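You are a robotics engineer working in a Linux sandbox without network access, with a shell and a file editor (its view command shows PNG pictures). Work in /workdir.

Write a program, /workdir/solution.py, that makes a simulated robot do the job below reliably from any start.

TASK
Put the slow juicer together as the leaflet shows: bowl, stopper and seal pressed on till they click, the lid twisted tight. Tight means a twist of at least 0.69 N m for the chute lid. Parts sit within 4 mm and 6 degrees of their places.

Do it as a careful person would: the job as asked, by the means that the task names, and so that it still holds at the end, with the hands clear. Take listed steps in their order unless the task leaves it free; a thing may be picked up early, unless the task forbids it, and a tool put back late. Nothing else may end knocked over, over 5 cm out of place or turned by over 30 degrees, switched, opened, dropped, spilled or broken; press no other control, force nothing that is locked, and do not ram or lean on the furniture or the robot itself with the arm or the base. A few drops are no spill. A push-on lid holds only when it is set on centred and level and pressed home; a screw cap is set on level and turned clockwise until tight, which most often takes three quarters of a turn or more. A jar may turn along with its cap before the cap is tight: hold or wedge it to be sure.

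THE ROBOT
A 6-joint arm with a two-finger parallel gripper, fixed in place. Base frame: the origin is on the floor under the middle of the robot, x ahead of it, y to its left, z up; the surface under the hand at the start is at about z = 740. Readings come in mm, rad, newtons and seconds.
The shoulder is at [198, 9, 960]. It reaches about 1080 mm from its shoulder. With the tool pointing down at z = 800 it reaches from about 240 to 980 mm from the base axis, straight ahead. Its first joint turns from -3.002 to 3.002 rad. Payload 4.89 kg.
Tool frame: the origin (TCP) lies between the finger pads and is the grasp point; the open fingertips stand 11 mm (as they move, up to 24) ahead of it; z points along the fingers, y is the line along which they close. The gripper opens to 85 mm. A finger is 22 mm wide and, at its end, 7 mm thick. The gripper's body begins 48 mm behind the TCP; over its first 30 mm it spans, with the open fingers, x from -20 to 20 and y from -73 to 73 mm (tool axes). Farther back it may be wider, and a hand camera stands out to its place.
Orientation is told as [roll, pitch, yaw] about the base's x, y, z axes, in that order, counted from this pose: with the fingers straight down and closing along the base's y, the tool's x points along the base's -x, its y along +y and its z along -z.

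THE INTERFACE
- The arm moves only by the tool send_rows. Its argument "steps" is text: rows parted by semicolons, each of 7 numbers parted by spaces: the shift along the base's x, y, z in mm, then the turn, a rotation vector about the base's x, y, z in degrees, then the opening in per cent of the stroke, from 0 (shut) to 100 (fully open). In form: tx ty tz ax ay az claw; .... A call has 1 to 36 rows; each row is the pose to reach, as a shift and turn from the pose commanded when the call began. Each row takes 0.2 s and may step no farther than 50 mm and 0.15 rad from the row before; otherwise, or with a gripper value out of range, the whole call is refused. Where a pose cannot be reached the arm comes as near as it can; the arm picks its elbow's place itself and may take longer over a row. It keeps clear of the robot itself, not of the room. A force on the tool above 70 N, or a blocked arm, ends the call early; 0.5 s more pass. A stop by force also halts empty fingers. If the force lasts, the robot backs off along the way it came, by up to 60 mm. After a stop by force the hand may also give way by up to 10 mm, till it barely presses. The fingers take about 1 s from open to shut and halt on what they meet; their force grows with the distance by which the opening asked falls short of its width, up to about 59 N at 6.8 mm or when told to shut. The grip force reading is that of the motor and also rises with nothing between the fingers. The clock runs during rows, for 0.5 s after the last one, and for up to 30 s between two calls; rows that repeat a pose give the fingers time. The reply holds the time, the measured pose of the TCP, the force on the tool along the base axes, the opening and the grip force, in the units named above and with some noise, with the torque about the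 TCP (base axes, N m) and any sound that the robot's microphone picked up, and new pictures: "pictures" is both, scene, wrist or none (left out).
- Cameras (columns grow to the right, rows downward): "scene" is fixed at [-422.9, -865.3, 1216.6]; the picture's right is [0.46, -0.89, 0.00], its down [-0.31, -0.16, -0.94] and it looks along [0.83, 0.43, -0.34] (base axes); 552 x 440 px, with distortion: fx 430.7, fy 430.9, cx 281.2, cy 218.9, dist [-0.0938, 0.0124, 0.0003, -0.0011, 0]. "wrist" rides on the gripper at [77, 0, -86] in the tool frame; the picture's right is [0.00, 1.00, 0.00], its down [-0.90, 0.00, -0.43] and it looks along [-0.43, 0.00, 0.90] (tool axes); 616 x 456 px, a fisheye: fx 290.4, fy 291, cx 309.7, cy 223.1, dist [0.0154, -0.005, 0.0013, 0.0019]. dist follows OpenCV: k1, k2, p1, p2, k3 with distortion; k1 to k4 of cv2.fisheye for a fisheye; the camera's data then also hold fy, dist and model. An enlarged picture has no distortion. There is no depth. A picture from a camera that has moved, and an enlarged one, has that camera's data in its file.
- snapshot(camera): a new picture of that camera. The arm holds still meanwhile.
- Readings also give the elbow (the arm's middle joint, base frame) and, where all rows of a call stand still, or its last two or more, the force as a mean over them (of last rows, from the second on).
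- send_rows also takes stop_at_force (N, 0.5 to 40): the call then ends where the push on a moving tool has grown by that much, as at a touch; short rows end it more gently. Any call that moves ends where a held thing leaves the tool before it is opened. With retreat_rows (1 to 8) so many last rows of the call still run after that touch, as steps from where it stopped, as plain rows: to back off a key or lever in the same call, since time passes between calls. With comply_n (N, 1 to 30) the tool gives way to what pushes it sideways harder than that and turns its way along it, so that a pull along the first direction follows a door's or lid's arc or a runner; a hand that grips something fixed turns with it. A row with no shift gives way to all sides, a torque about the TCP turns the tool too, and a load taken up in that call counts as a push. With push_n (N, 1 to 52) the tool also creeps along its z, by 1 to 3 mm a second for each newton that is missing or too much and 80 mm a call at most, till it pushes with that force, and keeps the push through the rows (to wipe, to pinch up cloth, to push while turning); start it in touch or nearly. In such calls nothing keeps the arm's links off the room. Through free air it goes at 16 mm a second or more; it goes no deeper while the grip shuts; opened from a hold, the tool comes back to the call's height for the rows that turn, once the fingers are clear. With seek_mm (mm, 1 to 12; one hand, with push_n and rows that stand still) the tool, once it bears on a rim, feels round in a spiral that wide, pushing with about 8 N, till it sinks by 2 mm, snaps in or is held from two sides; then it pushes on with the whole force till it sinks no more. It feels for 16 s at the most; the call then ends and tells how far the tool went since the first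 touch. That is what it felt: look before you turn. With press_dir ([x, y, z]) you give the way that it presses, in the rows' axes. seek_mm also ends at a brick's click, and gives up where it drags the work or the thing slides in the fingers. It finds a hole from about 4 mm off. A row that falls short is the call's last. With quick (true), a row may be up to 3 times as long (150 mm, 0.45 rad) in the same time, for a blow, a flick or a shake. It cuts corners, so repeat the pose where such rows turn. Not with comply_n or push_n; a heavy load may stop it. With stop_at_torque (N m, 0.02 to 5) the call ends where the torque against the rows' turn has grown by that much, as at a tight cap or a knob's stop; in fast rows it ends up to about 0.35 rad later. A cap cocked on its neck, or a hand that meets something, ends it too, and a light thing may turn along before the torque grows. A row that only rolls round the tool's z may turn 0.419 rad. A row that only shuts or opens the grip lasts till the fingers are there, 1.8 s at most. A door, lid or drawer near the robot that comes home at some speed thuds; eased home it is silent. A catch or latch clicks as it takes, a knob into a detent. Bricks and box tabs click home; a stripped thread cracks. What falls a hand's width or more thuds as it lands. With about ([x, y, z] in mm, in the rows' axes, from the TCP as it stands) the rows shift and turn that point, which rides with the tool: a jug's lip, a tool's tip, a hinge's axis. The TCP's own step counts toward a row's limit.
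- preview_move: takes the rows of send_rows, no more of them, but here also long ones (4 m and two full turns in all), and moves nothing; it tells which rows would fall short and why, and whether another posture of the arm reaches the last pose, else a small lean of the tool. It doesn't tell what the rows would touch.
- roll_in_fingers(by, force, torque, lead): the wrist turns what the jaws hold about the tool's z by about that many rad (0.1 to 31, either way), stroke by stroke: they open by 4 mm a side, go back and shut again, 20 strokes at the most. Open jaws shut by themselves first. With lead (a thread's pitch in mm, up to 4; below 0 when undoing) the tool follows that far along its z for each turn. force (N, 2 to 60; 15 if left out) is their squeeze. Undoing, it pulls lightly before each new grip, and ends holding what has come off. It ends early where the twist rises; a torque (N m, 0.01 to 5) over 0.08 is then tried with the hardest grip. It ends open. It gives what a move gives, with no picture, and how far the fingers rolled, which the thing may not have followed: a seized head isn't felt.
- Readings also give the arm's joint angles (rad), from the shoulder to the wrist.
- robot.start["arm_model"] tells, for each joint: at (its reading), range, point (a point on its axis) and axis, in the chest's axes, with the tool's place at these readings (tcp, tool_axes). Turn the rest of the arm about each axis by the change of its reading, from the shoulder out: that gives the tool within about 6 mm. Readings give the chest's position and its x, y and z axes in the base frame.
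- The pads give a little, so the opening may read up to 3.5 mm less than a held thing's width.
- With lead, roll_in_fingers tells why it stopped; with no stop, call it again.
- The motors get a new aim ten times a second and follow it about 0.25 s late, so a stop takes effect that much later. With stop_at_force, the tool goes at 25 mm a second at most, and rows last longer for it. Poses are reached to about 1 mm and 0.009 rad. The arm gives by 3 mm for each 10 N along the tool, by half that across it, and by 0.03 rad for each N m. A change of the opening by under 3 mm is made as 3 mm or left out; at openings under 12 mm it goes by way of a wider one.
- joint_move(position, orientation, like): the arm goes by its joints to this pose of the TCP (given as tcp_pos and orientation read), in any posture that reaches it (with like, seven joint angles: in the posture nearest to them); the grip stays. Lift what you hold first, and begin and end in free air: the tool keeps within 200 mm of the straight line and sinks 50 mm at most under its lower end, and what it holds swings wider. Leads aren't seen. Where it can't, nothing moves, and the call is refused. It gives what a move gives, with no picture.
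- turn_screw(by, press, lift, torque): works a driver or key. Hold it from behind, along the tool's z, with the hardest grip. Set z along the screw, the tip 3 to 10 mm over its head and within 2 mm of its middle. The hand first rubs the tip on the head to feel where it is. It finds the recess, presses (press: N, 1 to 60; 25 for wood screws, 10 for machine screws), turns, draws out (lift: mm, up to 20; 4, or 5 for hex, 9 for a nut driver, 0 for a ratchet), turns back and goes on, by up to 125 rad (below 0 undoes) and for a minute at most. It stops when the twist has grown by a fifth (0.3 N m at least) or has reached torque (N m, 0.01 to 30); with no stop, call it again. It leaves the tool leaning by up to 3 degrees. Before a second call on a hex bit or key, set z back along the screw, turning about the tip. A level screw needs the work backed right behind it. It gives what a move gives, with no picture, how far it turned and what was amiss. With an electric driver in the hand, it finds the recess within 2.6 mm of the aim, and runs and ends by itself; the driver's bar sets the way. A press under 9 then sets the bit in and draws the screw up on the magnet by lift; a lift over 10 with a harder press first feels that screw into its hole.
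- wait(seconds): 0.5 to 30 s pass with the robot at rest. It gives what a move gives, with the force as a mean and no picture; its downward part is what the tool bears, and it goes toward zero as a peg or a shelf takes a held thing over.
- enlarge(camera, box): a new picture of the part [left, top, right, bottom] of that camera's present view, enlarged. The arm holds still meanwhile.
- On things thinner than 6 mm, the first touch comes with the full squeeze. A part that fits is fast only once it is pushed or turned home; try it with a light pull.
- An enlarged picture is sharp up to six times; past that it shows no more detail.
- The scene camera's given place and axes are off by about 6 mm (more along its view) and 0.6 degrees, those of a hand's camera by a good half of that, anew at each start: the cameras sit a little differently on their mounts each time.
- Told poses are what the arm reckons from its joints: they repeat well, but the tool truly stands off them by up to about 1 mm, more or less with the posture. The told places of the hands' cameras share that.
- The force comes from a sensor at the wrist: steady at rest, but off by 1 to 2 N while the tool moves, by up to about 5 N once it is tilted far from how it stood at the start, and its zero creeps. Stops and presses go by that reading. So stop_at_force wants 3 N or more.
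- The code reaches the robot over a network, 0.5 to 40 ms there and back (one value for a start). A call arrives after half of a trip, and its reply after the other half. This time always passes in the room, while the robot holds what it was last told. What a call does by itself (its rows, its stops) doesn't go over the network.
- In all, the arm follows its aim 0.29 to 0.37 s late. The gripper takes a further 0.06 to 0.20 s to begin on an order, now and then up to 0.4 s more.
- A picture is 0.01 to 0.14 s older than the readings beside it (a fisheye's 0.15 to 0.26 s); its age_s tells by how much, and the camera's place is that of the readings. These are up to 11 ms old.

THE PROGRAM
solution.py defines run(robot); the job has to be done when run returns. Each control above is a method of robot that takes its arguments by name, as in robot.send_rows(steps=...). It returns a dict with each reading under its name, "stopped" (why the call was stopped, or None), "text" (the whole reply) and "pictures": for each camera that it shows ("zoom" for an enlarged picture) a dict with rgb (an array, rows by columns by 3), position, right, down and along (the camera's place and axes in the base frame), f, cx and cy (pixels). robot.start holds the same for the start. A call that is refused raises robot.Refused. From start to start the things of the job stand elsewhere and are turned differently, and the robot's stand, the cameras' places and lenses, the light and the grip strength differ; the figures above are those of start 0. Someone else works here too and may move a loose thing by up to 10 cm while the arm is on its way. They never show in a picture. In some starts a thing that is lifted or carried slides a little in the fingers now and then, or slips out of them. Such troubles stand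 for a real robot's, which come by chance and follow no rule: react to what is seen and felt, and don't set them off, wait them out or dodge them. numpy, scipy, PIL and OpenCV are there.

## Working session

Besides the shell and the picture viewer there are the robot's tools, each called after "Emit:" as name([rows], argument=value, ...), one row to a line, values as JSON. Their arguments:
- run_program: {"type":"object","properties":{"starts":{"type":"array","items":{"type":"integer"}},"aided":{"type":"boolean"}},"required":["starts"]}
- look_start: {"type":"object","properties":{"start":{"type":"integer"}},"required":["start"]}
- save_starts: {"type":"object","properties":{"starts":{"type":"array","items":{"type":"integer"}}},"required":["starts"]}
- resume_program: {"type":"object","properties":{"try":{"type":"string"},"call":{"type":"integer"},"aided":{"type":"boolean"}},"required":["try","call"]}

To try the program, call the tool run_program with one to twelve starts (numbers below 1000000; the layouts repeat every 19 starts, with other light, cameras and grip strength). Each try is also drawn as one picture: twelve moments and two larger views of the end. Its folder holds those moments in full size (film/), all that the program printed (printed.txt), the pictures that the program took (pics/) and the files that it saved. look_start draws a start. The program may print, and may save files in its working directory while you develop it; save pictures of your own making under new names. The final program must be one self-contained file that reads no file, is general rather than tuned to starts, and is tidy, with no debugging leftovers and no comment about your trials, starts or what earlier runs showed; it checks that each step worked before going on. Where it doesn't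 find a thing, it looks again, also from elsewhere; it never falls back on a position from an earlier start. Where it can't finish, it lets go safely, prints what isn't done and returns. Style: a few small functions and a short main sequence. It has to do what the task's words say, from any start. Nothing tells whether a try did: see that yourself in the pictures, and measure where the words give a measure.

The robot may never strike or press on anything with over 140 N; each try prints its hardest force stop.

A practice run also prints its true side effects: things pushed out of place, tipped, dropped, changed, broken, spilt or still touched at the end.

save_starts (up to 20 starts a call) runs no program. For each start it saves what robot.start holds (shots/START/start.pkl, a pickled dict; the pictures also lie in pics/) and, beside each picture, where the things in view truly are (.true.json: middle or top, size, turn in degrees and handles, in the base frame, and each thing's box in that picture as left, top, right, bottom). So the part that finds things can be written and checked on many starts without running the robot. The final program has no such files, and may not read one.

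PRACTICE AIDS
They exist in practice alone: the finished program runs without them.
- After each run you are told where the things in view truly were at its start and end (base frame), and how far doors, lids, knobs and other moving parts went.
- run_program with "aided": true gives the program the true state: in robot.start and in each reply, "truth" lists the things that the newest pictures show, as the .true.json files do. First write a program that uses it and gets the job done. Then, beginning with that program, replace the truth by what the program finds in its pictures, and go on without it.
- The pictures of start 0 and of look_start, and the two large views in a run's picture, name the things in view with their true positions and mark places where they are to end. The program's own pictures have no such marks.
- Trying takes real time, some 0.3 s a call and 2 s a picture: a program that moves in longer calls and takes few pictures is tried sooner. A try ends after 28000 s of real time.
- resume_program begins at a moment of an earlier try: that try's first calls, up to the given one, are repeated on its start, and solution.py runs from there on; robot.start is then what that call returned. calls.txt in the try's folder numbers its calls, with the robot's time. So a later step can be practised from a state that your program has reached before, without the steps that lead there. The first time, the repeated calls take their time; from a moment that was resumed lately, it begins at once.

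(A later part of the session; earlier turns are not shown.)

View /workdir/pics/g.png

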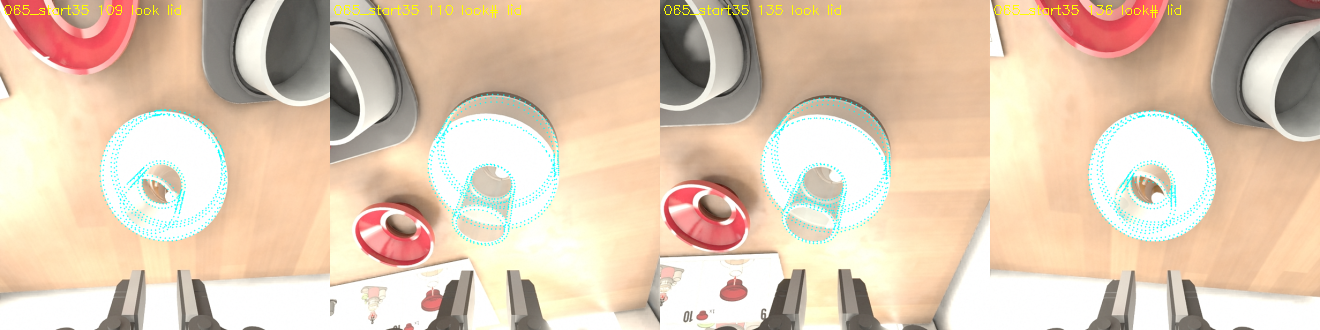

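```bash
cd /workdir && ls && wc -l src/*.py && cat build.sh && cat dev/log.py dev/e3.py dev/drop.py
```

```text
__pycache__
build.sh
dev
old
pics
runs
shots
solution.py
src
src_058
start0
  464 src/1_vision.py
  310 src/2_arm.py
   77 src/3_find.py
  267 src/4_parts.py
  164 src/5_plan.py
  399 src/6_job.py
 1681 total
#!/bin/bash
cd /workdir; cat src/[1-9]*.py "$@" > solution.py; python3 -m py_compile solution.py


import pickle, os, builtins, traceback, time
LIMIT=900
FITS=[]; QUIET=set(); LOUD=False; CLOCK=[0,0]
def out(*a,loud=False):
    builtins.print(f'{CLOCK[0]:4d} {CLOCK[1]:6.1f}',*a,file=open('log.txt','a'))
    if loud or (LOUD and a[0] not in QUIET): builtins.print(*a,flush=True)
def print(*a,**k): out(*a,loud=True)
def log(*a,view=None,fit=None):
    out(*[np.round(np.float64(x),2).tolist() if isinstance(x,(np.ndarray,float,np.floating)) else x for x in a],*([f'#{len(FITS)}'] if view is not None else []))
    if view is not None:
        FITS.append(1); pickle.dump((a[0],view.lens,inv(camera_pose(view.lens))@view.pose,view.hand,fit),open(f'fit{len(FITS)-1:03d}.pkl','wb'))
class Count:
    def __init__(s,r): s.t0=time.process_time(); s.r=r; s.n=0; s.start=r.start; s.Refused=r.Refused
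    def __getattr__(s,k):
        f=getattr(s.r,k)
        def g(**kw):
            if time.process_time()-s.t0>LIMIT: raise SystemError('dev time limit')
            s.n+=1; r=f(**kw); CLOCK[:]=s.n,r.get('t',CLOCK[1])
            extra={a:b for a,b in r.items() if a not in KNOWN and 'times' not in a and 'so far' not in a and 'stopped in row' not in a}
            if extra or (r['stopped'] and 'as much as was asked' not in r['stopped']): out('   !',k,(r['stopped'] or '').split(';')[0][:70],extra or '',r.get('tcp_pos'))
            return r
        return g
KNOWN={'stopped','text','t','tcp_pos','orientation','contact_force','ft_torque','width','finger_force','joint angles','elbow','chest position','chest axes','pictures',"joints allow a turn about the tool's z of",'truth','taken','mean force'}
def save(hand,room,tag):
    n=hand.robot.n
    pickle.dump((n,room.__dict__,{k:v for k,v in hand.__dict__.items() if k not in('robot','room','load')},hand.load and {**hand.load.__dict__,'view':hand.load.view and (hand.load.view.lens,hand.load.view.pose,hand.load.view.hand)}),open(f'ck_{n}.pkl','wb')); out('== checkpoint',tag,n)
def restore(robot,run,n):
    n,r,h,l=pickle.load(open(f'/workdir/runs/{run}/ck_{n}.pkl','rb')); room=Room(); room.__dict__.update(r); hand=Hand.__new__(Hand); hand.snaps=hand.pops=0; hand.__dict__.update(h)
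    hand.robot=Count(robot); hand.robot.n=n; hand.room=room; hand.load=l and Load(**{**l,'view':l['view'] and View(*l['view'])}); return hand,room
_run=run
def run(robot):
    try: _run(Count(robot))
    except Exception as e: print('CRASH',repr(e)); out(traceback.format_exc())


# dev only: lets go of the load at a random point of a carry, to practise the recovery
DROP=dict(p=0.3,names=set(PARTS),done=set())
_travel=Hand.travel
def travel(self,goal):
    if not hasattr(Hand,'dice'): Hand.dice=np.random.default_rng(int(self.lens['rgb'].sum())%100000)
    if self.load and self.load.name in DROP['names'] and self.load.name not in DROP['done']:
        if self.load.name!='stopper' or Hand.dice.random()<.5: DROP['done'].add(self.load.name)
        if Hand.dice.random()<DROP['p']:
            DROP['done'].add(self.load.name)
            poses=route(self.plan(goal),28); k=Hand.dice.integers(1,len(poses)+1)
            self.follow(poses[:k]); load=self.load; self.load=None; keep=self.opening
            at=carry(inv(self.room.motor),(self.pose@load.pose)[:3,3])
            print('DROP',load.name,at.round().astype(int).tolist())
            self.opening=min(85,self.width+7); self.follow([self.pose]*2); self.opening=keep; self.load=load
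            with suppress(Mishap): self.follow([self.pose]*2)
            if self.load: self.let_go()
            raise Mishap('-')
    _travel(self,goal)
Hand.travel=travel
```

```bash
cd /workdir && cat src/1_vision.py src/2_arm.py
```

```text
"""Assembles the slow juicer in the order of its leaflet.

Every part is found, and measured again in the fingers, by fitting its known
outline to enlarged pictures of the hand camera. Lengths are in mm, angles in
degrees, poses are 4 x 4 matrices.
"""
import copy
import itertools
from collections import namedtuple
from contextlib import suppress
from dataclasses import dataclass

import cv2
import numpy as np
from scipy.optimize import least_squares
from scipy.spatial.transform import Rotation

TABLE = 740.0
X, Y, Z = np.eye(3)


# ---------------------------------------------------------------- geometry

def shift(x=0.0, y=0.0, z=0.0):
    pose = np.eye(4)
    pose[:3, 3] = x, y, z
    return pose


def turn(vector):
    """The pose that turns by a rotation vector given in degrees."""
    pose = np.eye(4)
    pose[:3, :3] = cv2.Rodrigues(np.radians(np.asarray(vector, float)))[0]
    return pose


def turn_of(pose):
    return Rotation.from_matrix(pose[:3, :3]).as_rotvec(degrees=True)


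def nudge(six):
    return shift(*six[:3]) @ turn(six[3:])


def raised(pose, height):
    return shift(z=height) @ pose


def backed(tool, distance):
    """The tool's pose drawn back along its fingers."""
    return tool @ shift(z=-distance)


def carry(pose, points):
    return points @ pose[:3, :3].T + pose[:3, 3]


def unit(vectors):
    return vectors / (np.linalg.norm(vectors, axis=-1, keepdims=True) + 1e-9)


def heading(vector):
    return np.degrees(np.arctan2(vector[1], vector[0]))


def angle_between(a, b):
    return np.degrees(np.arccos(np.clip(unit(a) @ unit(b), -1, 1)))


def tilt_of(pose):
    return angle_between(pose[:3, 2], Z)


def wrap(angle):
    return (angle + 180) % 360 - 180


def grid(*axes):
    return np.stack(np.meshgrid(*axes, indexing="ij"), -1).reshape(-1, len(axes))


def span(half, step):
    return np.arange(-int(half / step), int(half / step) + 1) * step


inv, norm = np.linalg.inv, np.linalg.norm


# ------------------------------------------------------------------ shapes

def ring(radius, z, x=0.0, y=0.0, arc=(0, 360)):
    """Points on a level circle, each with its tangent (n x 6)."""
    count = max(8, int((20 + radius) * (arc[1] - arc[0]) / 360))
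    a = np.radians(np.linspace(*arc, count, endpoint=False) + 1)
    return np.c_[x + radius * np.cos(a), y + radius * np.sin(a), z + 0 * a,
                 -np.sin(a), np.cos(a), 0 * a]


def line(a, b, step=3.0):
    """Points on a straight edge, each with its tangent (n x 6)."""
    a, b = np.array(a, float), np.array(b, float)
    count = max(2, int(norm(b - a) / step))
    steps = (np.arange(count)[:, None] + 0.5) / count
    return np.c_[a + steps * (b - a), np.tile(unit(b - a), (count, 1))]


class Shape:
    """A turned body, given as coloured (radius, height) outlines, with further edges."""

    def __init__(self, *outlines, extra=()):
        self.solid = np.zeros((700, 300), np.uint8)
        self.walls, self.sides, self.patches, corners = [], [], {}, {}
        for colour, numbers in outlines:
            outline = np.reshape(numbers, (-1, 2)).astype(float)
            if colour != "clear":
                cv2.fillPoly(self.solid, [np.int32(outline * 4 + [0, 8])], 1)
            for before, a, b in zip(np.roll(outline, 1, axis=0), outline, np.roll(outline, -1, axis=0)):
                self.walls.append((a, b))
                if a[0] > 0 and angle_between(a - before, b - a) > 35:
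                    corners[tuple(a)] = ring(*a)
                if abs(b[1] - a[1]) > 5 and min(a[0], b[0]) > 0:
                    self.sides.append((a, b))
                if norm(b - a) > 3.5 and max(a[0], b[0]) > 0:
                    self.patches[colour] = np.vstack([*self.patches.get(colour, []), *ring(*(a + b) / 2)[::3, :3]])
        self.solid = cv2.erode(self.solid, np.ones((3, 3), np.uint8))
        self.round = Shape(*outlines) if len(extra) else self
        self.rims = np.vstack([*corners.values(), *extra])
        self.radius, self.height = np.max(self.walls, axis=(0, 1))
        outer = np.vstack([np.linspace(a, b, 2 + int(b[1] - a[1]) // 25) for a, b in self.walls if b[1] > a[1]])
        self.hull = np.vstack([*(ring(*point) for point in np.unique(outer, axis=0)), *extra])[::4, :3]

    def centre(self):
        """The height of its centre of mass."""
        a, b = np.transpose(self.walls, (1, 0, 2))
        r, z = ((a + b) / 2).T
        return np.average(z, weights=r * r * (b - a)[:, 1])

    def on_edge(self, tilt):
        """Its pose on a table at this tilt, with its middle over the origin."""
        sine, cosine = np.sin(np.radians(tilt)), np.cos(np.radians(tilt))
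        return shift(-self.height / 2 * sine, 0, np.max(np.dot(self.walls, [sine, -cosine]))) @ turn(tilt * Y)

    def falls_on(self, tilt):
        """Whether it topples on toward upright when it is let go at about this tilt."""
        heights = [carry(self.on_edge(tilt + more), self.centre() * Z)[2] for more in (-4, 0, 4, 8)]
        return (np.diff(heights) > 0).all()

    def rests(self):
        """The poses in which it can rest on a table, from upright to upside down."""
        corners, centre, tilts = np.array(self.walls)[:, 0], np.array([0, self.centre()]), set()
        outline = cv2.convexHull(np.float32([*corners, *corners * [-1, 1]]))[:, 0]
        for a, b in zip(outline, np.roll(outline, -1, axis=0)):
            if b[1] >= a[1] and 1.5 < (centre - a) @ unit(b - a) < norm(b - a) - 1.5:
                tilts.add(abs(heading(b - a)))
        return [self.on_edge(tilt) for tilt in sorted(tilts)]

    def inside(self, points):
        """Which points, given in the shape's frame, lie in its opaque matter."""
        rows = np.clip(points[..., 2] * 4 + 8, 0, 699).astype(np.int32)
        cols = np.minimum(np.sqrt(points[..., 0] ** 2 + points[..., 1] ** 2) * 4, 299).astype(np.int32)
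        return self.solid.take(300 * rows + cols) > 0

    def distance(self, points):
        """How far these points are from its surface; below 0 inside it."""
        a, b = np.transpose(self.walls, (1, 0, 2))
        offset = np.c_[np.hypot(points[:, 0], points[:, 1]), points[:, 2]][:, None] - a
        share = np.clip((offset * (b - a)).sum(-1) / ((b - a) ** 2).sum(-1), 0, 1)
        apart = norm(offset - share[..., None] * (b - a), axis=-1)[:, a[:, 0] + b[:, 0] > 0].min(axis=1)
        return np.where(self.inside(points), -apart, apart)

    def shows(self, points, eye):
        """Which of these points the body does not hide from the eye."""
        points, rays = np.float32(points), np.float32(unit(eye - points))
        near = norm(np.cross(points - self.height / 2 * Z, rays), axis=1) < np.hypot(self.radius, self.height / 2)
        depth = np.geomspace(0.6, norm(points, axis=1).max(initial=0) + self.radius + self.height, 130, dtype="f4")
        along = points[near].T[..., None] + rays[near].T[..., None] * depth
        near[near] = self.inside(np.moveaxis(along, 0, -1)).any(axis=1)
        return ~near

    def edges(self, eye):
        """The rims and silhouettes that are seen from the eye."""
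        found = [self.rims]
        for (r0, z0), (r1, z1) in self.sides:
            cosine = (r0 + (r1 - r0) / (z1 - z0) * (eye[2] - z0)) / (np.hypot(*eye[:2]) + 1e-6)
            for sign in (1, -1) if abs(cosine) < 0.9 else ():
                a = np.arctan2(eye[1], eye[0]) + sign * np.arccos(cosine)
                way = np.array([np.cos(a), np.sin(a), 0])
                found.append(line(r0 * way + z0 * Z, r1 * way + z1 * Z))
        found = np.vstack(found)
        return found[self.shows(found[:, :3], eye)]


def mat_rings():
    for s, radius in itertools.product((1, -1), (35.85, 37.9)):
        yield ring(radius, 12.9, s * 100.9, arc=(-90 * s - 30, -90 * s + 210))


def mat_edges():
    yield from mat_rings()
    for s in (1, -1):
        for t in (1, -1):
            start = {(1, 1): 0, (-1, 1): 90, (-1, -1): 180, (1, -1): 270}[s, t]
            yield ring(40, 6, s * 103, t * 20, arc=(start, start + 90))
            yield line((s * 20, t * 60, 6), (s * 103, t * 60, 6))
        yield line((s * 143, -20, 6), (s * 143, 20, 6))


def bowl_edges():
    yield from (ring(11.45, 25.3, 84.7), ring(8.55, 25.3, 84.7), line((-96.3, -14, 16.3), (-96.3, 14, 16.3)))
    for s in (1, -1):
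        yield line((-94, s * 16.45, 16.3), (-58, s * 16.45, 16.3))
        yield line((58, s * 10.85, 8.6), (76, s * 10.85, 8.6))


def auger_edges():
    t = np.linspace(0, 1, 50)
    for start, (r0, r1, bulge, z0, z1) in itertools.product(
            (0, 180), ((29.5, 18, 5.5, 3.9, 40.6), (25.8, 13.45, 8.8, 8.5, 44.2))):
        radius, a = r0 + (r1 - r0) * t + bulge * t * (1 - t), np.radians(start + 457 * t)
        points = np.c_[radius * np.cos(a), radius * np.sin(a), z0 + (z1 - z0) * t]
        yield np.c_[points, unit(np.gradient(points, axis=0))]
    for start, (angle, r0, r1, z) in itertools.product((0, 180), ((96, 14.2, 18, 43.8), (-1, 26.2, 29.3, 5))):
        way = turn((start + angle) * Z)[:3, 0]
        yield line(r0 * way + z * Z, r1 * way + z * Z, 0.35)


MOTOR_BODY = [("red", [0, 8, 57.9, 8, 51, 90, 55.9, 108, 0, 108]),
              ("dark", [0, 108, 55.9, 108, 55.9, 114, 19.5, 114, 19.5, 118, 17, 120.8, 0, 120.8])]
SHAPES = {
    "body": Shape(*MOTOR_BODY),
    "motor": Shape(*MOTOR_BODY, extra=list(mat_rings())),
    "mat": Shape(*MOTOR_BODY, extra=list(mat_edges())),
    "cup": Shape(("dark", [0, 0, 32.6, 0, 33.75, 70, 30.7, 70, 29.7, 4.5, 0, 4.5])),
    "beaker": Shape(("clear", [0, 0, 32.7, 0, 32.8, 4.4, 0, 4.4]),
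                    ("clear", [29.7, 4.4, 32.8, 4.4, 33.75, 70, 30.7, 70])),
    "sieve": Shape(("green", [24.5, 0, 26.9, 0, 29.5, 14, 34.8, 14, 34.8, 28, 31.75, 28, 31.75, 18,
                              26.8, 14, 24.5, 3]), ("white", [0, 0, 24.5, 0, 24.5, 3, 0, 3])),
    "bowl": Shape(("dark", [20.1, 0, 55.9, 0, 55.9, 6, 20.1, 6]),
                  ("clear", [52.9, 6, 55.9, 6, 55.3, 51.1, 53.7, 51.1]), extra=list(bowl_edges())),
    "seal": Shape(("white", [7.1, 0, 23.85, 0, 23.85, 3, 12.95, 3, 12.95, 13.9, 7.1, 13.9])),
    "stopper": Shape(("green", [0, 0, 5, 0, 6.5, 2.3, 6.5, 14, 10.93, 14, 10.93, 26.8, 10.3, 28, 0, 28])),
    "frame": Shape(("dark", [46.1, 52, 51.4, 52, 51.4, 59.8, 47.1, 59.8]),
                   ("dark", [43.6, 0, 51.4, 0, 51.4, 6, 43.6, 6])),
    "basket": Shape(("brown", [41.5, 56.3, 44.6, 56.3, 44.6, 73, 41.5, 73]),
                    ("dark", [32.7, 5.5, 35.5, 5.5, 44.6, 56.3, 41.5, 56.3]),
                    ("brown", [24.5, 0, 34.6, 0, 35.5, 5.5, 24.5, 5.5])),
    "auger": Shape(("brown", [0, 0, 25.6, 0, 25.3, 11, 22.8, 22, 18.8, 33, 13.9, 44, 0, 44]),
                   ("brown", [0, 44, 6.9, 44, 6.65, 59.2, 0, 59.2]), extra=list(auger_edges())),
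    "lid": Shape(("dark", [56.8, 0, 60.2, 0, 60.2, 7.4, 56.8, 7.4]),
                 ("clear", [56.8, 7.4, 60.2, 7.4, 60, 40, 57.9, 44, 22, 44, 22, 96, 18.9, 97, 18.9, 40,
                            56.8, 40])),
    "hopper": Shape(("red", [23, 0, 26, 0, 26, 14, 29, 15, 45.65, 34.1, 45.65, 44, 42.55, 44,
                             42.55, 34.3, 24.85, 16.2, 19.2, 16.2, 19.2, 12, 23, 12])),
    "pusher": Shape(("dark", [0, 0, 17.7, 0, 17.7, 50, 23.35, 50, 23.35, 53.8, 10.95, 53.8, 10.95, 77,
                              13.85, 79.6, 13.8, 87.5, 0, 87.5])),
}


# ---------------------------------------------------------------- pictures

def camera_pose(picture):
    pose = shift(*picture["position"])
    pose[:3, :3] = Rotation.from_matrix(
        np.c_[picture["right"], picture["down"], picture["along"]]).as_matrix()
    return pose


def to_pixels(lens, points):
    """Projects points given in the camera's frame."""
    xy, z = points[..., :2], points[..., 2:]
    if lens.get("model") == "fisheye":
        r = norm(xy, axis=-1, keepdims=True) + 1e-6
        a = np.arctan2(r, z)
        xy = xy / r * a * np.polyval([*lens["dist"][::-1], 1], a * a)
    else:
        xy = xy / np.maximum(z, 1)
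        if lens.get("model") == "radial":
            r2 = np.minimum((xy * xy).sum(-1, keepdims=True), 2)
            xy = xy * (1 + lens["dist"][0] * r2 + lens["dist"][1] * r2 * r2)
    return xy * [lens["f"], lens.get("fy", lens["f"])] + [lens["cx"], lens["cy"]]


def sample(image, pixels, border=cv2.BORDER_CONSTANT):
    where = np.ascontiguousarray(pixels, np.float32)
    return np.concatenate([cv2.remap(image, where[i:i + 30000], None, cv2.INTER_LINEAR,
                                     borderMode=border) for i in range(0, len(where), 30000)])


class View:
    """A picture with its camera; `hand` is the tool's pose and opening at that time."""

    def __init__(self, picture, pose, hand=None):
        self.lens, self.pose, self.hand = picture, pose, hand
        self.blurred, self.masks, self.screens = {}, {}, []
        self.size = np.array(picture["rgb"].shape[1::-1])
        self.unexplained = np.ones(self.size[::-1], np.float32)
        self.tone = cv2.GaussianBlur(np.sqrt(picture["rgb"].astype(np.float32)), (0, 0), 1.1)
        dx, dy = (cv2.Sobel(self.tone, -1, i, 1 - i) / 8 for i in (1, 0))
        power = (dx * dx + dy * dy).sum(-1)
        self.noise = max(np.sqrt(np.percentile(power, 40)), 0.015)
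        self.slant = np.dstack([(dx * dx - dy * dy).sum(-1), 2 * (dx * dy).sum(-1)])
        self.slant /= (power + np.float32(3 * self.noise) ** 2)[..., None]

    def pixels(self, points):
        return to_pixels(self.lens, carry(inv(self.pose), points))

    def spread(self, points, poses):
        """The pixels of a shape's points for each of its poses."""
        local = (inv(self.pose) @ poses).astype(np.float32)
        turned = points.astype(np.float32) @ local[:, :3, :3].transpose(0, 2, 1)
        return to_pixels(self.lens, turned + local[:, None, :3, 3])

    def scale(self, point):
        """Pixels to the mm at this point."""
        return self.lens["f"] / norm(point - self.pose[:3, 3])

    def shows(self, points):
        """Which points lie inside the picture and not behind the hand or a screening part."""
        pixels = self.pixels(points)
        inside = ((pixels > 3) & (pixels < self.size - 4)).all(axis=1)
        for shape, pose in self.screens:
            inside &= shape.shows(carry(inv(pose), points), carry(inv(pose), self.pose[:3, 3]))
        if self.hand is None:
            return inside
        tool, width = self.hand
        steps = np.linspace(0, 1, 40)[:, None, None]
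        eye, ends = carry(inv(tool), self.pose[:3, 3]), carry(inv(tool), points)
        ends = eye + (ends - eye) * np.minimum(1, 115 / np.maximum(ends[:, 2:] - eye[2], 1))
        x, y, z = np.abs(eye + steps * (ends - eye) + 200 * Z).transpose(2, 0, 1)
        back = 200 + tip_reach(width) - z
        outward = y - width / 2
        finger = (back > -2) & (x < 13) & (outward > -1) & (outward < 10 + 0.8 * back)
        links = (back > 36) & (x < 21) & (outward > -1) & (y < 75)
        return inside & ~(finger | links | ((z < 150) & (x < 22) & (y < 75))).any(axis=0)

    def edges(self, shape, pose):
< truncated lines 337-482 >
...DE / radius))
    side = np.c_[-np.sin(swing), np.cos(swing), 0 * swing]
    link = unit(np.cross(along, side))
    knuckle = wrist - WRIST_LINK * link
    chord = knuckle - WRIST_SIDE * side - SHOULDER
    length = norm(chord, axis=1, keepdims=True)
    cosine = np.clip((UPPER_ARM ** 2 + length ** 2 - FOREARM ** 2) / (2 * UPPER_ARM * length), -1, 1)
    elbow = SHOULDER + UPPER_ARM * (cosine * chord + np.sqrt(1 - cosine ** 2) * np.cross(chord, side)) / length
    roll = np.degrees(np.arctan2((np.cross(link, ahead) * along).sum(1), (link * ahead).sum(1)))
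    margin = np.min([UPPER_ARM + FOREARM - 14 - length[:, 0], length[:, 0] - 230, radius - 290,
                     90 - 100 * np.abs((along * side).sum(1)), 167 - np.abs(roll),
                     3 * (np.degrees(swing) + 105), norm(chord + 200 * Z, axis=1) - 300], axis=0)
    links = [(SHOULDER + 138 * side, elbow + 138 * side, 7, 62), (elbow + 138 * side, elbow, 3, 65),
             (elbow, SHOULDER + chord, 11, 54), (SHOULDER + chord - 36 * side, knuckle, 5, 52),
             (knuckle - 30 * link, wrist, 4, 50), (wrist - 30 * along, wrist + 130 * along, 7, 42)]
    balls = [np.c_[a + (b - a) * t, np.full(len(tools), r)]
             for a, b, count, r in links for t in np.linspace(0, 1, count)]
    return margin, roll, np.stack(balls, axis=1)


def hand_balls(width):
    """Balls (x, y, z, radius) round the fingers, then the gripper and its camera, in the tool's frame."""
    tip, half = tip_reach(width), width / 2
    balls = [(x, s * (half + 3.5), tip - back, 3.6)
             for s in (1, -1) for x in (-7.5, 0, 7.5) for back in (3.6, 11, 20, 30)]
    balls += [(82, 0, -95, 21), (55, 0, -110, 12), (-46, 0, -92, 20), (-46, 0, -112, 20), (0, 0, -70, 22)]
    for s in (1, -1):
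        balls += [(0, s * (half + 14), tip - 48, 16), (0, s * (half / 2 + 36), tip / 2 - 56, 17),
                  (0, s * 55, -70, 18), (0, s * 25, -70, 22)]
    return np.array(balls, float)


class Room:
    """Where the juicer and the parts were last seen, and how much space that leaves."""

    def __init__(self):
        self.motor = self.wood = None
        self.parts = {}
        self.failed_grasps = []

    def gap(self, points, skip=(), floor=True):
        """Distance from each point to the nearest thing, with or without the table top."""
        gap = points[:, 2] - TABLE * floor
        if self.motor is None:
            return gap - 125
        x, y, z = carry(inv(self.motor), points).T
        walls = np.minimum(x + 408, 470 - y)
        leaflet = np.max([0.88 * (240 - y) + 0.47 * z, z - 268, -113 - x, x - 313], axis=0)
        clutter = np.maximum(540 - x, z - 340)
        mat = np.max([np.abs(x) - 143, np.abs(y) - 60, z - 10], axis=0)
        fork = np.max([np.abs(x + 58) - 9, np.abs(y) - 24, np.abs(z - 117) - 10], axis=0)
        gap = np.min([gap, walls, leaflet, clutter, mat, fork], axis=0)
        things = [("body", self.motor), ("pusher", self.motor @ shift(z=72))]
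        things += [(name, pose) for name, pose in self.parts.items() if name not in skip]
        if "bowl" in self.parts and "bowl" not in skip:
            things += [("seal", self.parts["bowl"] @ shift(x, 0, 12)) for x in (-80, 76)]
        for name, pose in things:
            shape, local = SHAPES[name], carry(inv(pose), points)
            near = norm(local - shape.height / 2 * Z, axis=1) < gap + shape.radius + shape.height / 2
            gap[near] = np.minimum(gap[near], shape.distance(local[near]))
        return gap

    def screens(self, name, spot):
        """The motor and the other parts that may hide something at this spot."""
        return [(SHAPES[other], pose) for other, pose in {"body": self.motor, **self.parts}.items()
                if other != name and norm(pose[:2, 3] - spot[:2]) < 140]

    def spaces(self, tools, balls, skip=(), leeway=0):
        """For tool poses, the space round each ball of hand and arm; very low where out of reach."""
        margin, _, links = arm_posture(tools)
        reached = margin > -leeway
        centres = balls[:, :3] @ tools[:, :3, :3].transpose(0, 2, 1) + tools[:, None, :3, 3]
        hand = np.dstack([centres, np.tile(balls[:, 3], (len(tools), 1))])
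        every = np.concatenate([hand, links], axis=1)
        spaces, every = np.full(every.shape[:2], -1000.0), every[reached]
        spaces[reached] = self.gap(every[..., :3].reshape(-1, 3), skip).reshape(every.shape[:2]) - every[..., 3]
        return spaces


def station(tool):
    """The tool's place, its lean (a level rotation vector) and its yaw, counted on as the last joint turns."""
    along = tool[:3, 2]
    lean = unit(np.cross(-Z, along)) * angle_between(-Z, along)
    yaw = heading(-(turn(-lean) @ tool)[:3, 0])
    about = heading(tool[:3, 3] - SHOULDER) - 12 - arm_posture(tool[None])[1][0]
    return np.r_[tool[:3, 3], lean[:2], about + wrap(yaw - about)]


def leg_length(a, b):
    return max(norm(b[:3] - a[:3]), 6 * norm(b[3:] - a[3:]))


def route(stations, step):
    """Poses about `step` mm apart through the stations, eased at each of them."""
    poses = []
    for a, b in zip(stations, stations[1:]):
        for t in np.linspace(0, 1, int(1.4 * leg_length(a, b) / step) + 2)[1:]:
            at = a + (b - a) * (t - 0.4 * np.sin(2 * np.pi * t) / (2 * np.pi))
            poses.append(shift(*at[:3]) @ turn([*at[3:5], 0]) @ turn(at[5] * Z) @ DOWN)
    return np.array(poses)


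def ways(start, goal, loaded):
    """Lists of stations from start to goal, the short ones first; with a load, those that keep it low."""
    def effort(way):
        return sum(leg_length(a, b) * (a[2] + b[2] - 2 * low + (80 if loaded else 500)) for a, b in zip(way, way[1:]))

    def at_height(at, height):
        return np.r_[at[:2], height, at[3:]]

    def lifted(at, height):
        return at_height(at, max(at[2], height))
    low, dice = min(start[2], goal[2]), np.random.default_rng(0)
    plain, detours = [[start, goal]], []
    for height in np.arange(low + 20, 1300, 20):
        for shares in (0, 1), (0.3, 1), (0.6, 1), (0, 0.7), (0, 0.4), (0.3, 0.7), (0,), (1,):
            plain.append([start, *(lifted(start + share * (goal - start), height) for share in shares), goal])
    for _ in range(400 if loaded and abs(goal[2] - start[2]) < 60 else 0):
        vias = start + np.sort(dice.random(2))[:, None] * (goal - start)
        vias[:, :2] += dice.uniform(0, 130) * (dice.normal(size=2) + dice.normal(size=(2, 2)) / 2)
        height = low + dice.exponential(30)
        plain.append([start, lifted(start, height), *(at_height(via, height) for via in vias),
                      at_height(vias[1], max(height, goal[2])), lifted(goal, height), goal])
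    for _ in range(400):
        via = start + dice.random() * (goal - start) + dice.normal(0, [110, 110, 50, 5, 5, 0])
        up, over = (lifted(end, end[2] + dice.exponential(50)) for end in (start, goal))
        detours.append([start, up, lifted(via, dice.uniform(900, 1250)), over, goal])
    return sorted(plain, key=effort) + sorted(detours, key=effort)


class Mishap(Exception):
    """A step did not go as meant; it is tried again after a fresh look."""


@dataclass
class Load:
    """The part in the fingers."""
    name: str
    pose: np.ndarray            # in the tool's frame
    width: float                # of the fingers when it was taken
    source: np.ndarray          # where it was taken from
    view: View = None           # of how it sits in the fingers
    fit: np.ndarray = None      # of its outline to that view, in the tool's frame


class Hand:
    """Moves the tool, works the fingers and takes pictures."""

    def __init__(self, robot, room):
        self.robot, self.room = robot, room
        self.snaps = self.pops = 0
        self.read(robot.start)
        self.opening = STROKE
        self.lens = robot.start["pictures"]["wrist"]
        self.mount = inv(self.pose) @ camera_pose(self.lens)
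        self.correction = np.eye(4)
        self.load = None

    def read(self, reply):
        self.reply, self.width = reply, reply["width"]
        self.snaps += str(reply.get("heard")).count("snap")
        self.pops += str(reply.get("heard")).count("pop")
        self.pose = shift(*reply["tcp_pos"])
        self.pose[:3, :3] = Rotation.from_euler("xyz", reply["orientation"]).as_matrix() @ DOWN[:3, :3]
        return reply

    def follow(self, poses, **options):
        """Runs through the poses; tells whether it got to the end without a stop that was asked for."""
        for first in range(0, len(poses), 36):
            rows = [[*(pose[:3, 3] - self.pose[:3, 3]), *turn_of(pose @ inv(self.pose)),
                     100 * self.opening / STROKE] for pose in poses[first:first + 36]]
            text = "; ".join(" ".join(f"{value:.2f}" for value in row) for row in rows)
            stopped = self.read(self.robot.send_rows(steps=text, **options))["stopped"] or ""
            if self.load and ("left the tool" in stopped or self.width < min(self.load.width - 2.5, self.opening + 1.5)):
                raise Mishap(f"the {self.let_go()} has left the fingers")
            for note in self.reply:
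                if "out of reach" in note or "leant on" in note:
                    raise Mishap(note)
            if stopped and not options and "left the tool" not in stopped:
                raise Mishap("the hand has met something")
            if stopped:
                return False
        return True

    def let_go(self):
        """Notes that the held part is loose again, where the fingers last had it."""
        load, self.load = self.load, None
        self.room.parts[load.name] = self.pose @ load.pose
        return load.name

    def glide(self, goal, step=25, **options):
        """Goes straight to the goal."""
        for _ in range(2):
            poses = route([station(self.pose), station(goal)], step)
            arrived = self.follow([*poses, poses[-1]], **options)
            if arrived or "left the tool" not in self.reply["stopped"]:
                break
        return arrived

    def settle(self, goal, point=np.zeros(3)):
        """Goes to a goal nearby and works off what this point of the tool falls short by."""
        self.glide(goal, 15)
        for leeway in np.arange(0.45, 0.9, 0.08):
            miss = carry(goal, point) - carry(self.pose, point)
            if norm(miss[:2]) < leeway:
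                break
            self.follow([shift(*0.8 * miss) @ self.pose] * 2)

    def rise(self, height, step=15, **options):
        """Goes straight up, or down, from where the tool is."""
        return self.glide(raised(self.pose, height), step, **options)

    def fingers(self, opening):
        self.opening = float(np.clip(opening, 0, STROKE))
        self.follow([self.pose] * 3)

    def balls(self):
        balls = hand_balls(self.width)
        if self.load:
            points = carry(self.load.pose, SHAPES[self.load.name].hull)
            balls = np.vstack([balls, np.c_[points, np.full(len(points), 3)]])
        return balls

    def clearance(self, way):
        """The least space that a way leaves, but for what is as tight at its two ends."""
        poses, balls = np.array([self.pose, *route(way, 25)]), self.balls()
        away = np.array([norm(poses[:, :2, 3] - end[:2], axis=1) for end in (way[0], way[-1])])
        lowest = (poses[:, 2, :3] @ balls[:, :3].T - balls[:, 3]).min(axis=1) + poses[:, 2, 3] - TABLE
        if (lowest < np.minimum(25 if self.load else 105, 2 * away.min(axis=0) - 20)).any():
            return 0
        if self.load:
            inward = carry(inv(self.room.motor), poses[:, :3, 3])[:, 1]
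            if inward.min() < min(-120, inward[0], inward[-1]) - 10:
                return 0
        leeway = max(7, 3 - arm_posture(poses[:1])[0][0])
        space = self.room.spaces(poses, balls, leeway=leeway).min(axis=1)
        excused = (np.maximum(space[[0, -1]], [-40, -5])[:, None] - 3 + away / 4).min(axis=0)
        return space[space < excused].min(initial=99)

    def plan(self, goal):
        """Stations of a short way to the goal that keeps clear of everything."""
        rated = []
        for way in ways(station(self.pose), station(goal), bool(self.load)):
            rated.append((self.clearance(way), way))
            if rated[-1][0] >= (18 if self.load else 25):
                break
        space, way = max(rated, key=lambda found: found[0])
        if len(rated) > 500: log("tight", space, len(rated), self.pose[:3, 3], goal[:3, 3])
        if space < 6:
            raise Mishap("there is no clear way")
        return way

    def travel(self, goal):
        """Goes to the goal round whatever is in the way."""
        poses = route(self.plan(goal), 28 if self.load else 42)
        if not self.follow([*poses, poses[-1]]):
            raise Mishap("a move was cut short")

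    def picture(self, points):
        """An enlarged picture that holds these points."""
        pixels = to_pixels(self.lens, carry(inv(self.pose @ self.mount), points))
        size = np.array(self.lens["rgb"].shape[1::-1])
        low = np.clip(pixels.min(axis=0) - 4, 0, size - 40)
        high = np.clip(pixels.max(axis=0) + 4, low + 39, size - 1)
        picture = self.robot.enlarge(camera="wrist", box=[int(v) for v in (*low, *high)])["pictures"]["zoom"]
        tool = camera_pose(picture) @ inv(self.mount)
        tool[:3, 3] = self.pose[:3, 3]
        return View(picture, tool @ self.mount @ self.correction, (tool, self.width))

    def picture_round(self, centre, radius):
        across = (self.pose @ self.mount)[:3, :2]
        return self.picture(centre + radius * np.vstack([across.T, -across.T]))

    def face(self, centre, distance, yaw=None, pitch=5, unlike=None):
        """Goes where the camera has a free view of this spot, from another side than the view `unlike`."""
        yaw = heading(centre - SHOULDER) if yaw is None else yaw
        choices = grid(span(180, 20), np.arange(-45, 16, 10), [1, 1.2, 1.45, 1.8])
        sight = turn(-10 * Y)[:3, 2] * distance
        tools = np.array([shift(*centre) @ turn((yaw + a) * Z) @ turn(b * Y) @ DOWN
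                          @ shift(*-(self.mount[:3, 3] + c * sight)) for a, b, c in choices])
        eyes = (tools @ self.mount)[:, :3, 3]
        rays = centre + unit(eyes - centre)[:, None] * np.linspace(100, distance, 8)[:, None]
        free = self.room.gap(rays.reshape(-1, 3)).reshape(len(tools), -1).min(axis=1)
        space = self.room.spaces(tools, self.balls()).min(axis=1)
        cost = (np.abs(choices[:, 0]) / 8 + np.abs(choices[:, 1] - pitch) + 50 * choices[:, 2]
                + 10 * np.maximum(0, 30 - space) + 2 * np.maximum(0, 30 - free))
        if unlike:
            cost += 10 * np.maximum(0, 35 - angle_between(eyes - centre, unlike.pose[:3, 3] - centre))
        self.travel(tools[cost.argmin()])

    def look(self, centre, radius, *viewpoint):
        self.face(centre, *viewpoint)
        return self.picture_round(centre, radius)
```

```bash
cd /workdir && cat src/3_find.py
```

```text
# ---------------------------------------------------------- finding the juicer

def spot_motor(picture):
    """Roughly where the red motor with its dark top stands in the scene camera's picture."""
    view = View(picture, camera_pose(picture))
    r, g, b = np.moveaxis(view.tone ** 2 + 2, 2, 0)
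    spots = grid(span(1100, 8), span(1100, 8), [TABLE])
    right, ahead = view.pose[:3, 0], unit(view.pose[:3, 2] * [1, 1, 0])

    def share(mask, offsets):
        return sample(mask.astype(np.float32), view.pixels(spots[:, None] + offsets)).mean(axis=1)
    red = share(r > 2.3 * g, [s * right + z * Z - 25 * ahead for s in (-40, 0, 40) for z in (35, 60, 85)])
    dark = share(r < 1.4 * b, [s * right + 114 * Z for s in (-35, 35)])
    likely = spots[np.argsort(-red - dark / 2)[:150]]
    return best_of(view, SHAPES["body"], slid(shift(z=TABLE), likely[:, :2]), 3)


def fit_motor(view, rough):
    """The motor's pose in a view from above: x toward the juice side, y away from its lettering."""
    pose = best_turned(view, SHAPES["mat"], rough, np.arange(0, 180, 3), grid(span(72, 4), span(72, 4)), 3)
    pose = best_turned(view, SHAPES["mat"], pose, span(3, 0.5), grid(span(5, 1), span(5, 1)), 1)
    lettering = grid(np.r_[-110:-80, 80:100], np.r_[-54:-45], [8])

    def brightness(pose):
        return np.percentile(sample(view.tone, view.pixels(carry(pose, lettering))[None]), 90)
    return max(pose, pose @ turn(180 * Z), key=brightness)


def calibrate(views, pose):
    """Fits both the motor's pose and the camera's seat on the hand to views from all round."""
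    seat_slack, pose_slack = np.array([3, 3, 3, 0.4, 0.4, 0.4]), np.array([5, 5, 0, 0, 0, 2])

    def model(x):
        seat, moved = inv(nudge(x[:6] * seat_slack)), pose @ nudge(x[6:] * pose_slack)
        return [view.pose @ seat @ inv(view.pose) @ moved for view in views]

    def alone(view):
        offsets = grid(span(16, 1), span(16, 1))
        rough = best_of(view, SHAPES["mat"], slid(pose, offsets), 1.5)
        return refine([view], SHAPES["mat"], rough, [3, 3, 4, 0.4, 0.4, 1], reaches=(4, 3, 2, 1.5))
    first = fit_edges(views, SHAPES["mat"], model, 12, (2, 2, 1.5), [alone(view) for view in views])
    x = fit_edges(views, SHAPES["motor"], model, 12, (1.2, 0.9, 0.7), model(first))
    return nudge(x[:6] * seat_slack), pose @ nudge(x[6:] * pose_slack)


def overviews(hand):
    """Pictures to spot the motor in: the scene camera's, then the hand's from several places."""
    yield hand.robot.start["pictures"]["scene"]
    start = heading(hand.pose[:3, 3])
    for swing in (0, 25, 50, 75):
        hand.face(carry(turn((start + swing) * Z), 700 * X + TABLE * Z), 520, pitch=-15)
        for camera in ("wrist", "scene"):
            yield hand.robot.snapshot(camera=camera)["pictures"][camera]


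def find_juicer(hand, room):
    """Finds the motor, and measures it and the hand's camera from all round."""
    def fits(view, pose):
        log("motor", view.agreement(view.edges(SHAPES["mat"], pose), pose[None], 0)[0], pose[:3, 3], heading(pose[:3, 0]))
        return view.agreement(view.edges(SHAPES["mat"], pose), pose[None], 1)[0] > 0.15
    for picture in overviews(hand):
        rough = spot_motor(picture)
        with suppress(Mishap):
            view = hand.look(carry(rough, 60 * Z), 190, 400)
            pose = fit_motor(view, rough)
            log("motor1", view.agreement(view.edges(SHAPES["mat"], pose), pose[None], 1)[0], view=view, fit=("mat", pose))
            if fits(view, pose):
                break
    else:
        raise Mishap("the motor is not found")
    room.motor, views = pose, []
    for x, yaw, pitch in ((0, 0, -25), (-120, 0, 5), (120, 0, 5), (0, 80, 5), (0, 150, 5), (0, -100, -15)):
        hand.face(carry(pose, x * X + 60 * Z), 280, heading(pose[:3, 1]) + yaw, pitch)
        views.append(hand.picture(carry(pose, SHAPES["motor"].hull)))
    hand.correction, room.motor = calibrate(views, pose)
```

```bash
cd /workdir && sed -n 330,464p src/1_vision.py; sed -n 1,22p src/2_arm.py
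```

```text
        back = 200 + tip_reach(width) - z
        outward = y - width / 2
        finger = (back > -2) & (x < 13) & (outward > -1) & (outward < 10 + 0.8 * back)
        links = (back > 36) & (x < 21) & (outward > -1) & (y < 75)
        return inside & ~(finger | links | ((z < 150) & (x < 22) & (y < 75))).any(axis=0)

    def edges(self, shape, pose):
        edges = shape.edges(carry(inv(pose), self.pose[:3, 3]))
        return edges[self.shows(carry(pose, edges[:, :3]))]

    def normals(self, edges, pose):
        pixels = self.pixels(carry(pose, edges[:, :3]))
        along = unit(self.pixels(carry(pose, edges[:, :3] + 0.1 * edges[:, 3:])) - pixels)
        return pixels, along[:, ::-1] * [-1, 1]

    def agreement(self, edges, poses, blur):
        """For each pose, how well the picture's edges run along the shape's (up to 1)."""
        if len(edges) < 12:
            return np.zeros(len(poses))
        sigma = round(2 * blur * self.scale(poses[len(poses) // 2, :3, 3])) / 2
        if sigma not in self.blurred:
            self.blurred[sigma] = cv2.GaussianBlur(self.slant, (0, 0), sigma + 0.1)
        n = self.normals(edges, poses[len(poses) // 2])[1]
        wanted = np.c_[n[:, 0] ** 2 - n[:, 1] ** 2, 2 * n[:, 0] * n[:, 1]]
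        return (sample(self.blurred[sigma], self.spread(edges[:, :3], poses)) * wanted).sum(-1).mean(-1)

    def match(self, edges, pose, reach):
        """The picture's edge within `reach` mm of each model point: where, and how trusty."""
        pixels, normals = self.normals(edges, pose)
        scale = self.scale(carry(pose, edges[:, :3]).mean(axis=0))
        steps = span(max(2.0, reach * scale) + 1, 0.5)
        across = pixels[:, None] + steps[:, None] * normals[:, None]
        along = (normals[:, ::-1] * [-1, 1])[:, None]
        tone = sum(sample(self.tone, across + k * along, cv2.BORDER_REPLICATE) for k in (-3, -1, 1, 3))
        slope, steps = norm(tone[:, 2:] - tone[:, :-2], axis=2) / 4, steps[1:-1]
        best = (slope * (1 - 0.5 * (steps / steps[-1]) ** 2))[:, 1:-1].argmax(axis=1) + 1
        a, b, c = (slope[np.arange(len(best)), best + k] for k in (-1, 0, 1))
        offset = steps[best] + 0.25 * np.clip((c - a) / (2 * b - a - c + 1e-6), -2, 2)
        trust = (b >= np.maximum(a, c)) * b ** 2 / (b ** 2 + (4 * self.noise) ** 2)
        return pixels + offset[:, None] * normals, normals * (trust / scale)[:, None]

    def mask(self, colour, wood):
        """Where the picture has this colour, as set against the table's wood."""
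        if not self.masks:
            r, g, b = np.moveaxis(np.log((self.tone ** 2 + 2) / wood), 2, 0)
            plain = (r - b < -0.13) & (r - g > -0.42)
            self.masks = {"green": r - g < -0.42, "red": r - g > 0.4,
                          "brown": (r - b > 0.08) & (np.abs(r - g) < 0.4), "dark": plain & (g < 0),
                          "white": plain & (g > -0.1), "clear": plain & (g > -0.3)}
        return self.masks[colour] * self.unexplained

    def explain(self, points):
        """Keeps the colours of a known thing with these corners from counting for a part."""
        cv2.fillConvexPoly(self.unexplained, cv2.convexHull(np.int32(self.pixels(points).clip(-9999, 9999))), 0)

    def colouring(self, shape, poses, wood):
        """For each pose, how well the shape's colours are found in the picture (up to 1)."""
        pose, hits = poses[len(poses) // 2], [np.zeros((len(poses), 1))]
        eye = carry(inv(pose), self.pose[:3, 3])
        for colour, points in shape.patches.items():
            points = points[shape.shows(points, eye) & self.shows(carry(pose, points))]
            points = points[::1 + len(points) * len(poses) // 600000]
            if len(points):
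                hits.append(sample(self.mask(colour, wood), self.spread(points, poses)))
        return np.minimum(1.0, 0.3 + np.hstack(hits).mean(axis=1))

    def likeness(self, shape, poses, blur, wood):
        """A quick rating of many poses that differ only by shifts."""
        edges = shape.edges(carry(inv(poses[len(poses) // 2]), self.pose[:3, 3]))
        return self.agreement(edges[::1 + len(edges) // 110], poses, blur) * self.colouring(shape, poses, wood)

    def rating(self, shape, pose, wood=None):
        """How well the shape at this pose fits the picture's edges, and its colours if the wood's is given."""
        edges = self.edges(shape, pose)
        whole = len(edges) / len(shape.edges(carry(inv(pose), self.pose[:3, 3])))
        fit = self.agreement(edges, pose[None], 0)[0] * min(1.0, whole / 0.6)
        return fit if wood is None else fit * self.colouring(shape, pose[None], wood)[0]


def tip_reach(width):
    """How far the fingertips stand ahead of the TCP at this opening."""
    return np.interp(width, [0, 22, 42, 68, 85], [23.6, 23.9, 22.2, 17, 11])


def best_of(view, shape, poses, blur):
    """Of these poses, the one that agrees best with the picture."""
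    edges = view.edges(shape, poses[len(poses) // 2])
    edges = edges[::1 + len(edges) * len(poses) // 1500000]
    return poses[view.agreement(edges, poses, blur).argmax()]


def best_turned(view, shape, pose, turns, offsets, blur):
    """The best of the pose's turns about the vertical, each shifted by each level offset."""
    upright, best = shift(*pose[:3, 3]), []
    for angle in turns:
        poses = slid(upright @ turn(angle * Z) @ inv(upright) @ pose, offsets)
        scores = view.agreement(view.edges(shape, poses[len(poses) // 2]), poses, blur)
        best.append((scores.max(), poses[scores.argmax()]))
    return max(best, key=lambda found: found[0])[1]


def slid(pose, offsets):
    """The pose shifted by each of these offsets, level ones or in space."""
    poses = np.tile(pose, (len(offsets), 1, 1))
    poses[:, :len(offsets[0]), 3] += offsets
    return poses


def fit_edges(views, shape, model, size, reaches, poses=None):
    """Fits model(x), which gives the shape's pose for each view, to the views' edges."""
    x = np.zeros(size)
    for reach in reaches:
        seen = []
        for i, (view, pose) in enumerate(zip(views, poses or model(x))):
            edges = view.edges(shape, pose)
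            if len(edges) >= 12:
                seen.append((i, edges[:, :3], *view.match(edges, pose, reach)))

        def misses(x):
            trial = model(x)
            off = np.concatenate([((views[i].pixels(carry(trial[i], points)) - found) * weight).sum(1)
                                  for i, points, found, weight in seen] + [[0]]) * 3 / reach
            return np.r_[off / (1 + off * off) ** 0.3, x]
        x, poses = least_squares(misses, x, max_nfev=15).x, None
    return x


def refine(views, shape, pose, slack, axes=None, reaches=(1.6, 0.9, 0.6, 0.6)):
    """The pose fitted closely; `slack` is its freedom along and about `axes`."""
    axes = shift(*pose[:3, 3]) if axes is None else axes
    inner = inv(axes) @ pose

    def model(x):
        return [axes @ nudge(x * slack) @ inner] * len(views)
    return model(fit_edges(views, shape, model, 6, reaches))[0]


# ------------------------------------------------------- the arm and the room

DOWN = turn(180 * Y)
SHOULDER = np.array([60.0, 0.0, 960.0])
UPPER_ARM, FOREARM, WRIST_SIDE, WRIST_LINK, WRIST_TO_TCP = 425, 392, 134, 100, 242
STROKE = 85.0
FINGER_BALLS = 24


def arm_posture(tools):
    """For tool poses: the margin to the arm's limits, its last joint's angle, balls round its links."""
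    ahead, along = -tools[:, :3, 0], tools[:, :3, 2]
    wrist = tools[:, :3, 3] - WRIST_TO_TCP * along
    out = wrist - SHOULDER
    radius = np.hypot(out[:, 0], out[:, 1])
    swing = np.arctan2(out[:, 1], out[:, 0]) - np.arcsin(np.minimum(1, WRIST_SIDE / radius))
    side = np.c_[-np.sin(swing), np.cos(swing), 0 * swing]
    link = unit(np.cross(along, side))
    knuckle = wrist - WRIST_LINK * link
    chord = knuckle - WRIST_SIDE * side - SHOULDER
```

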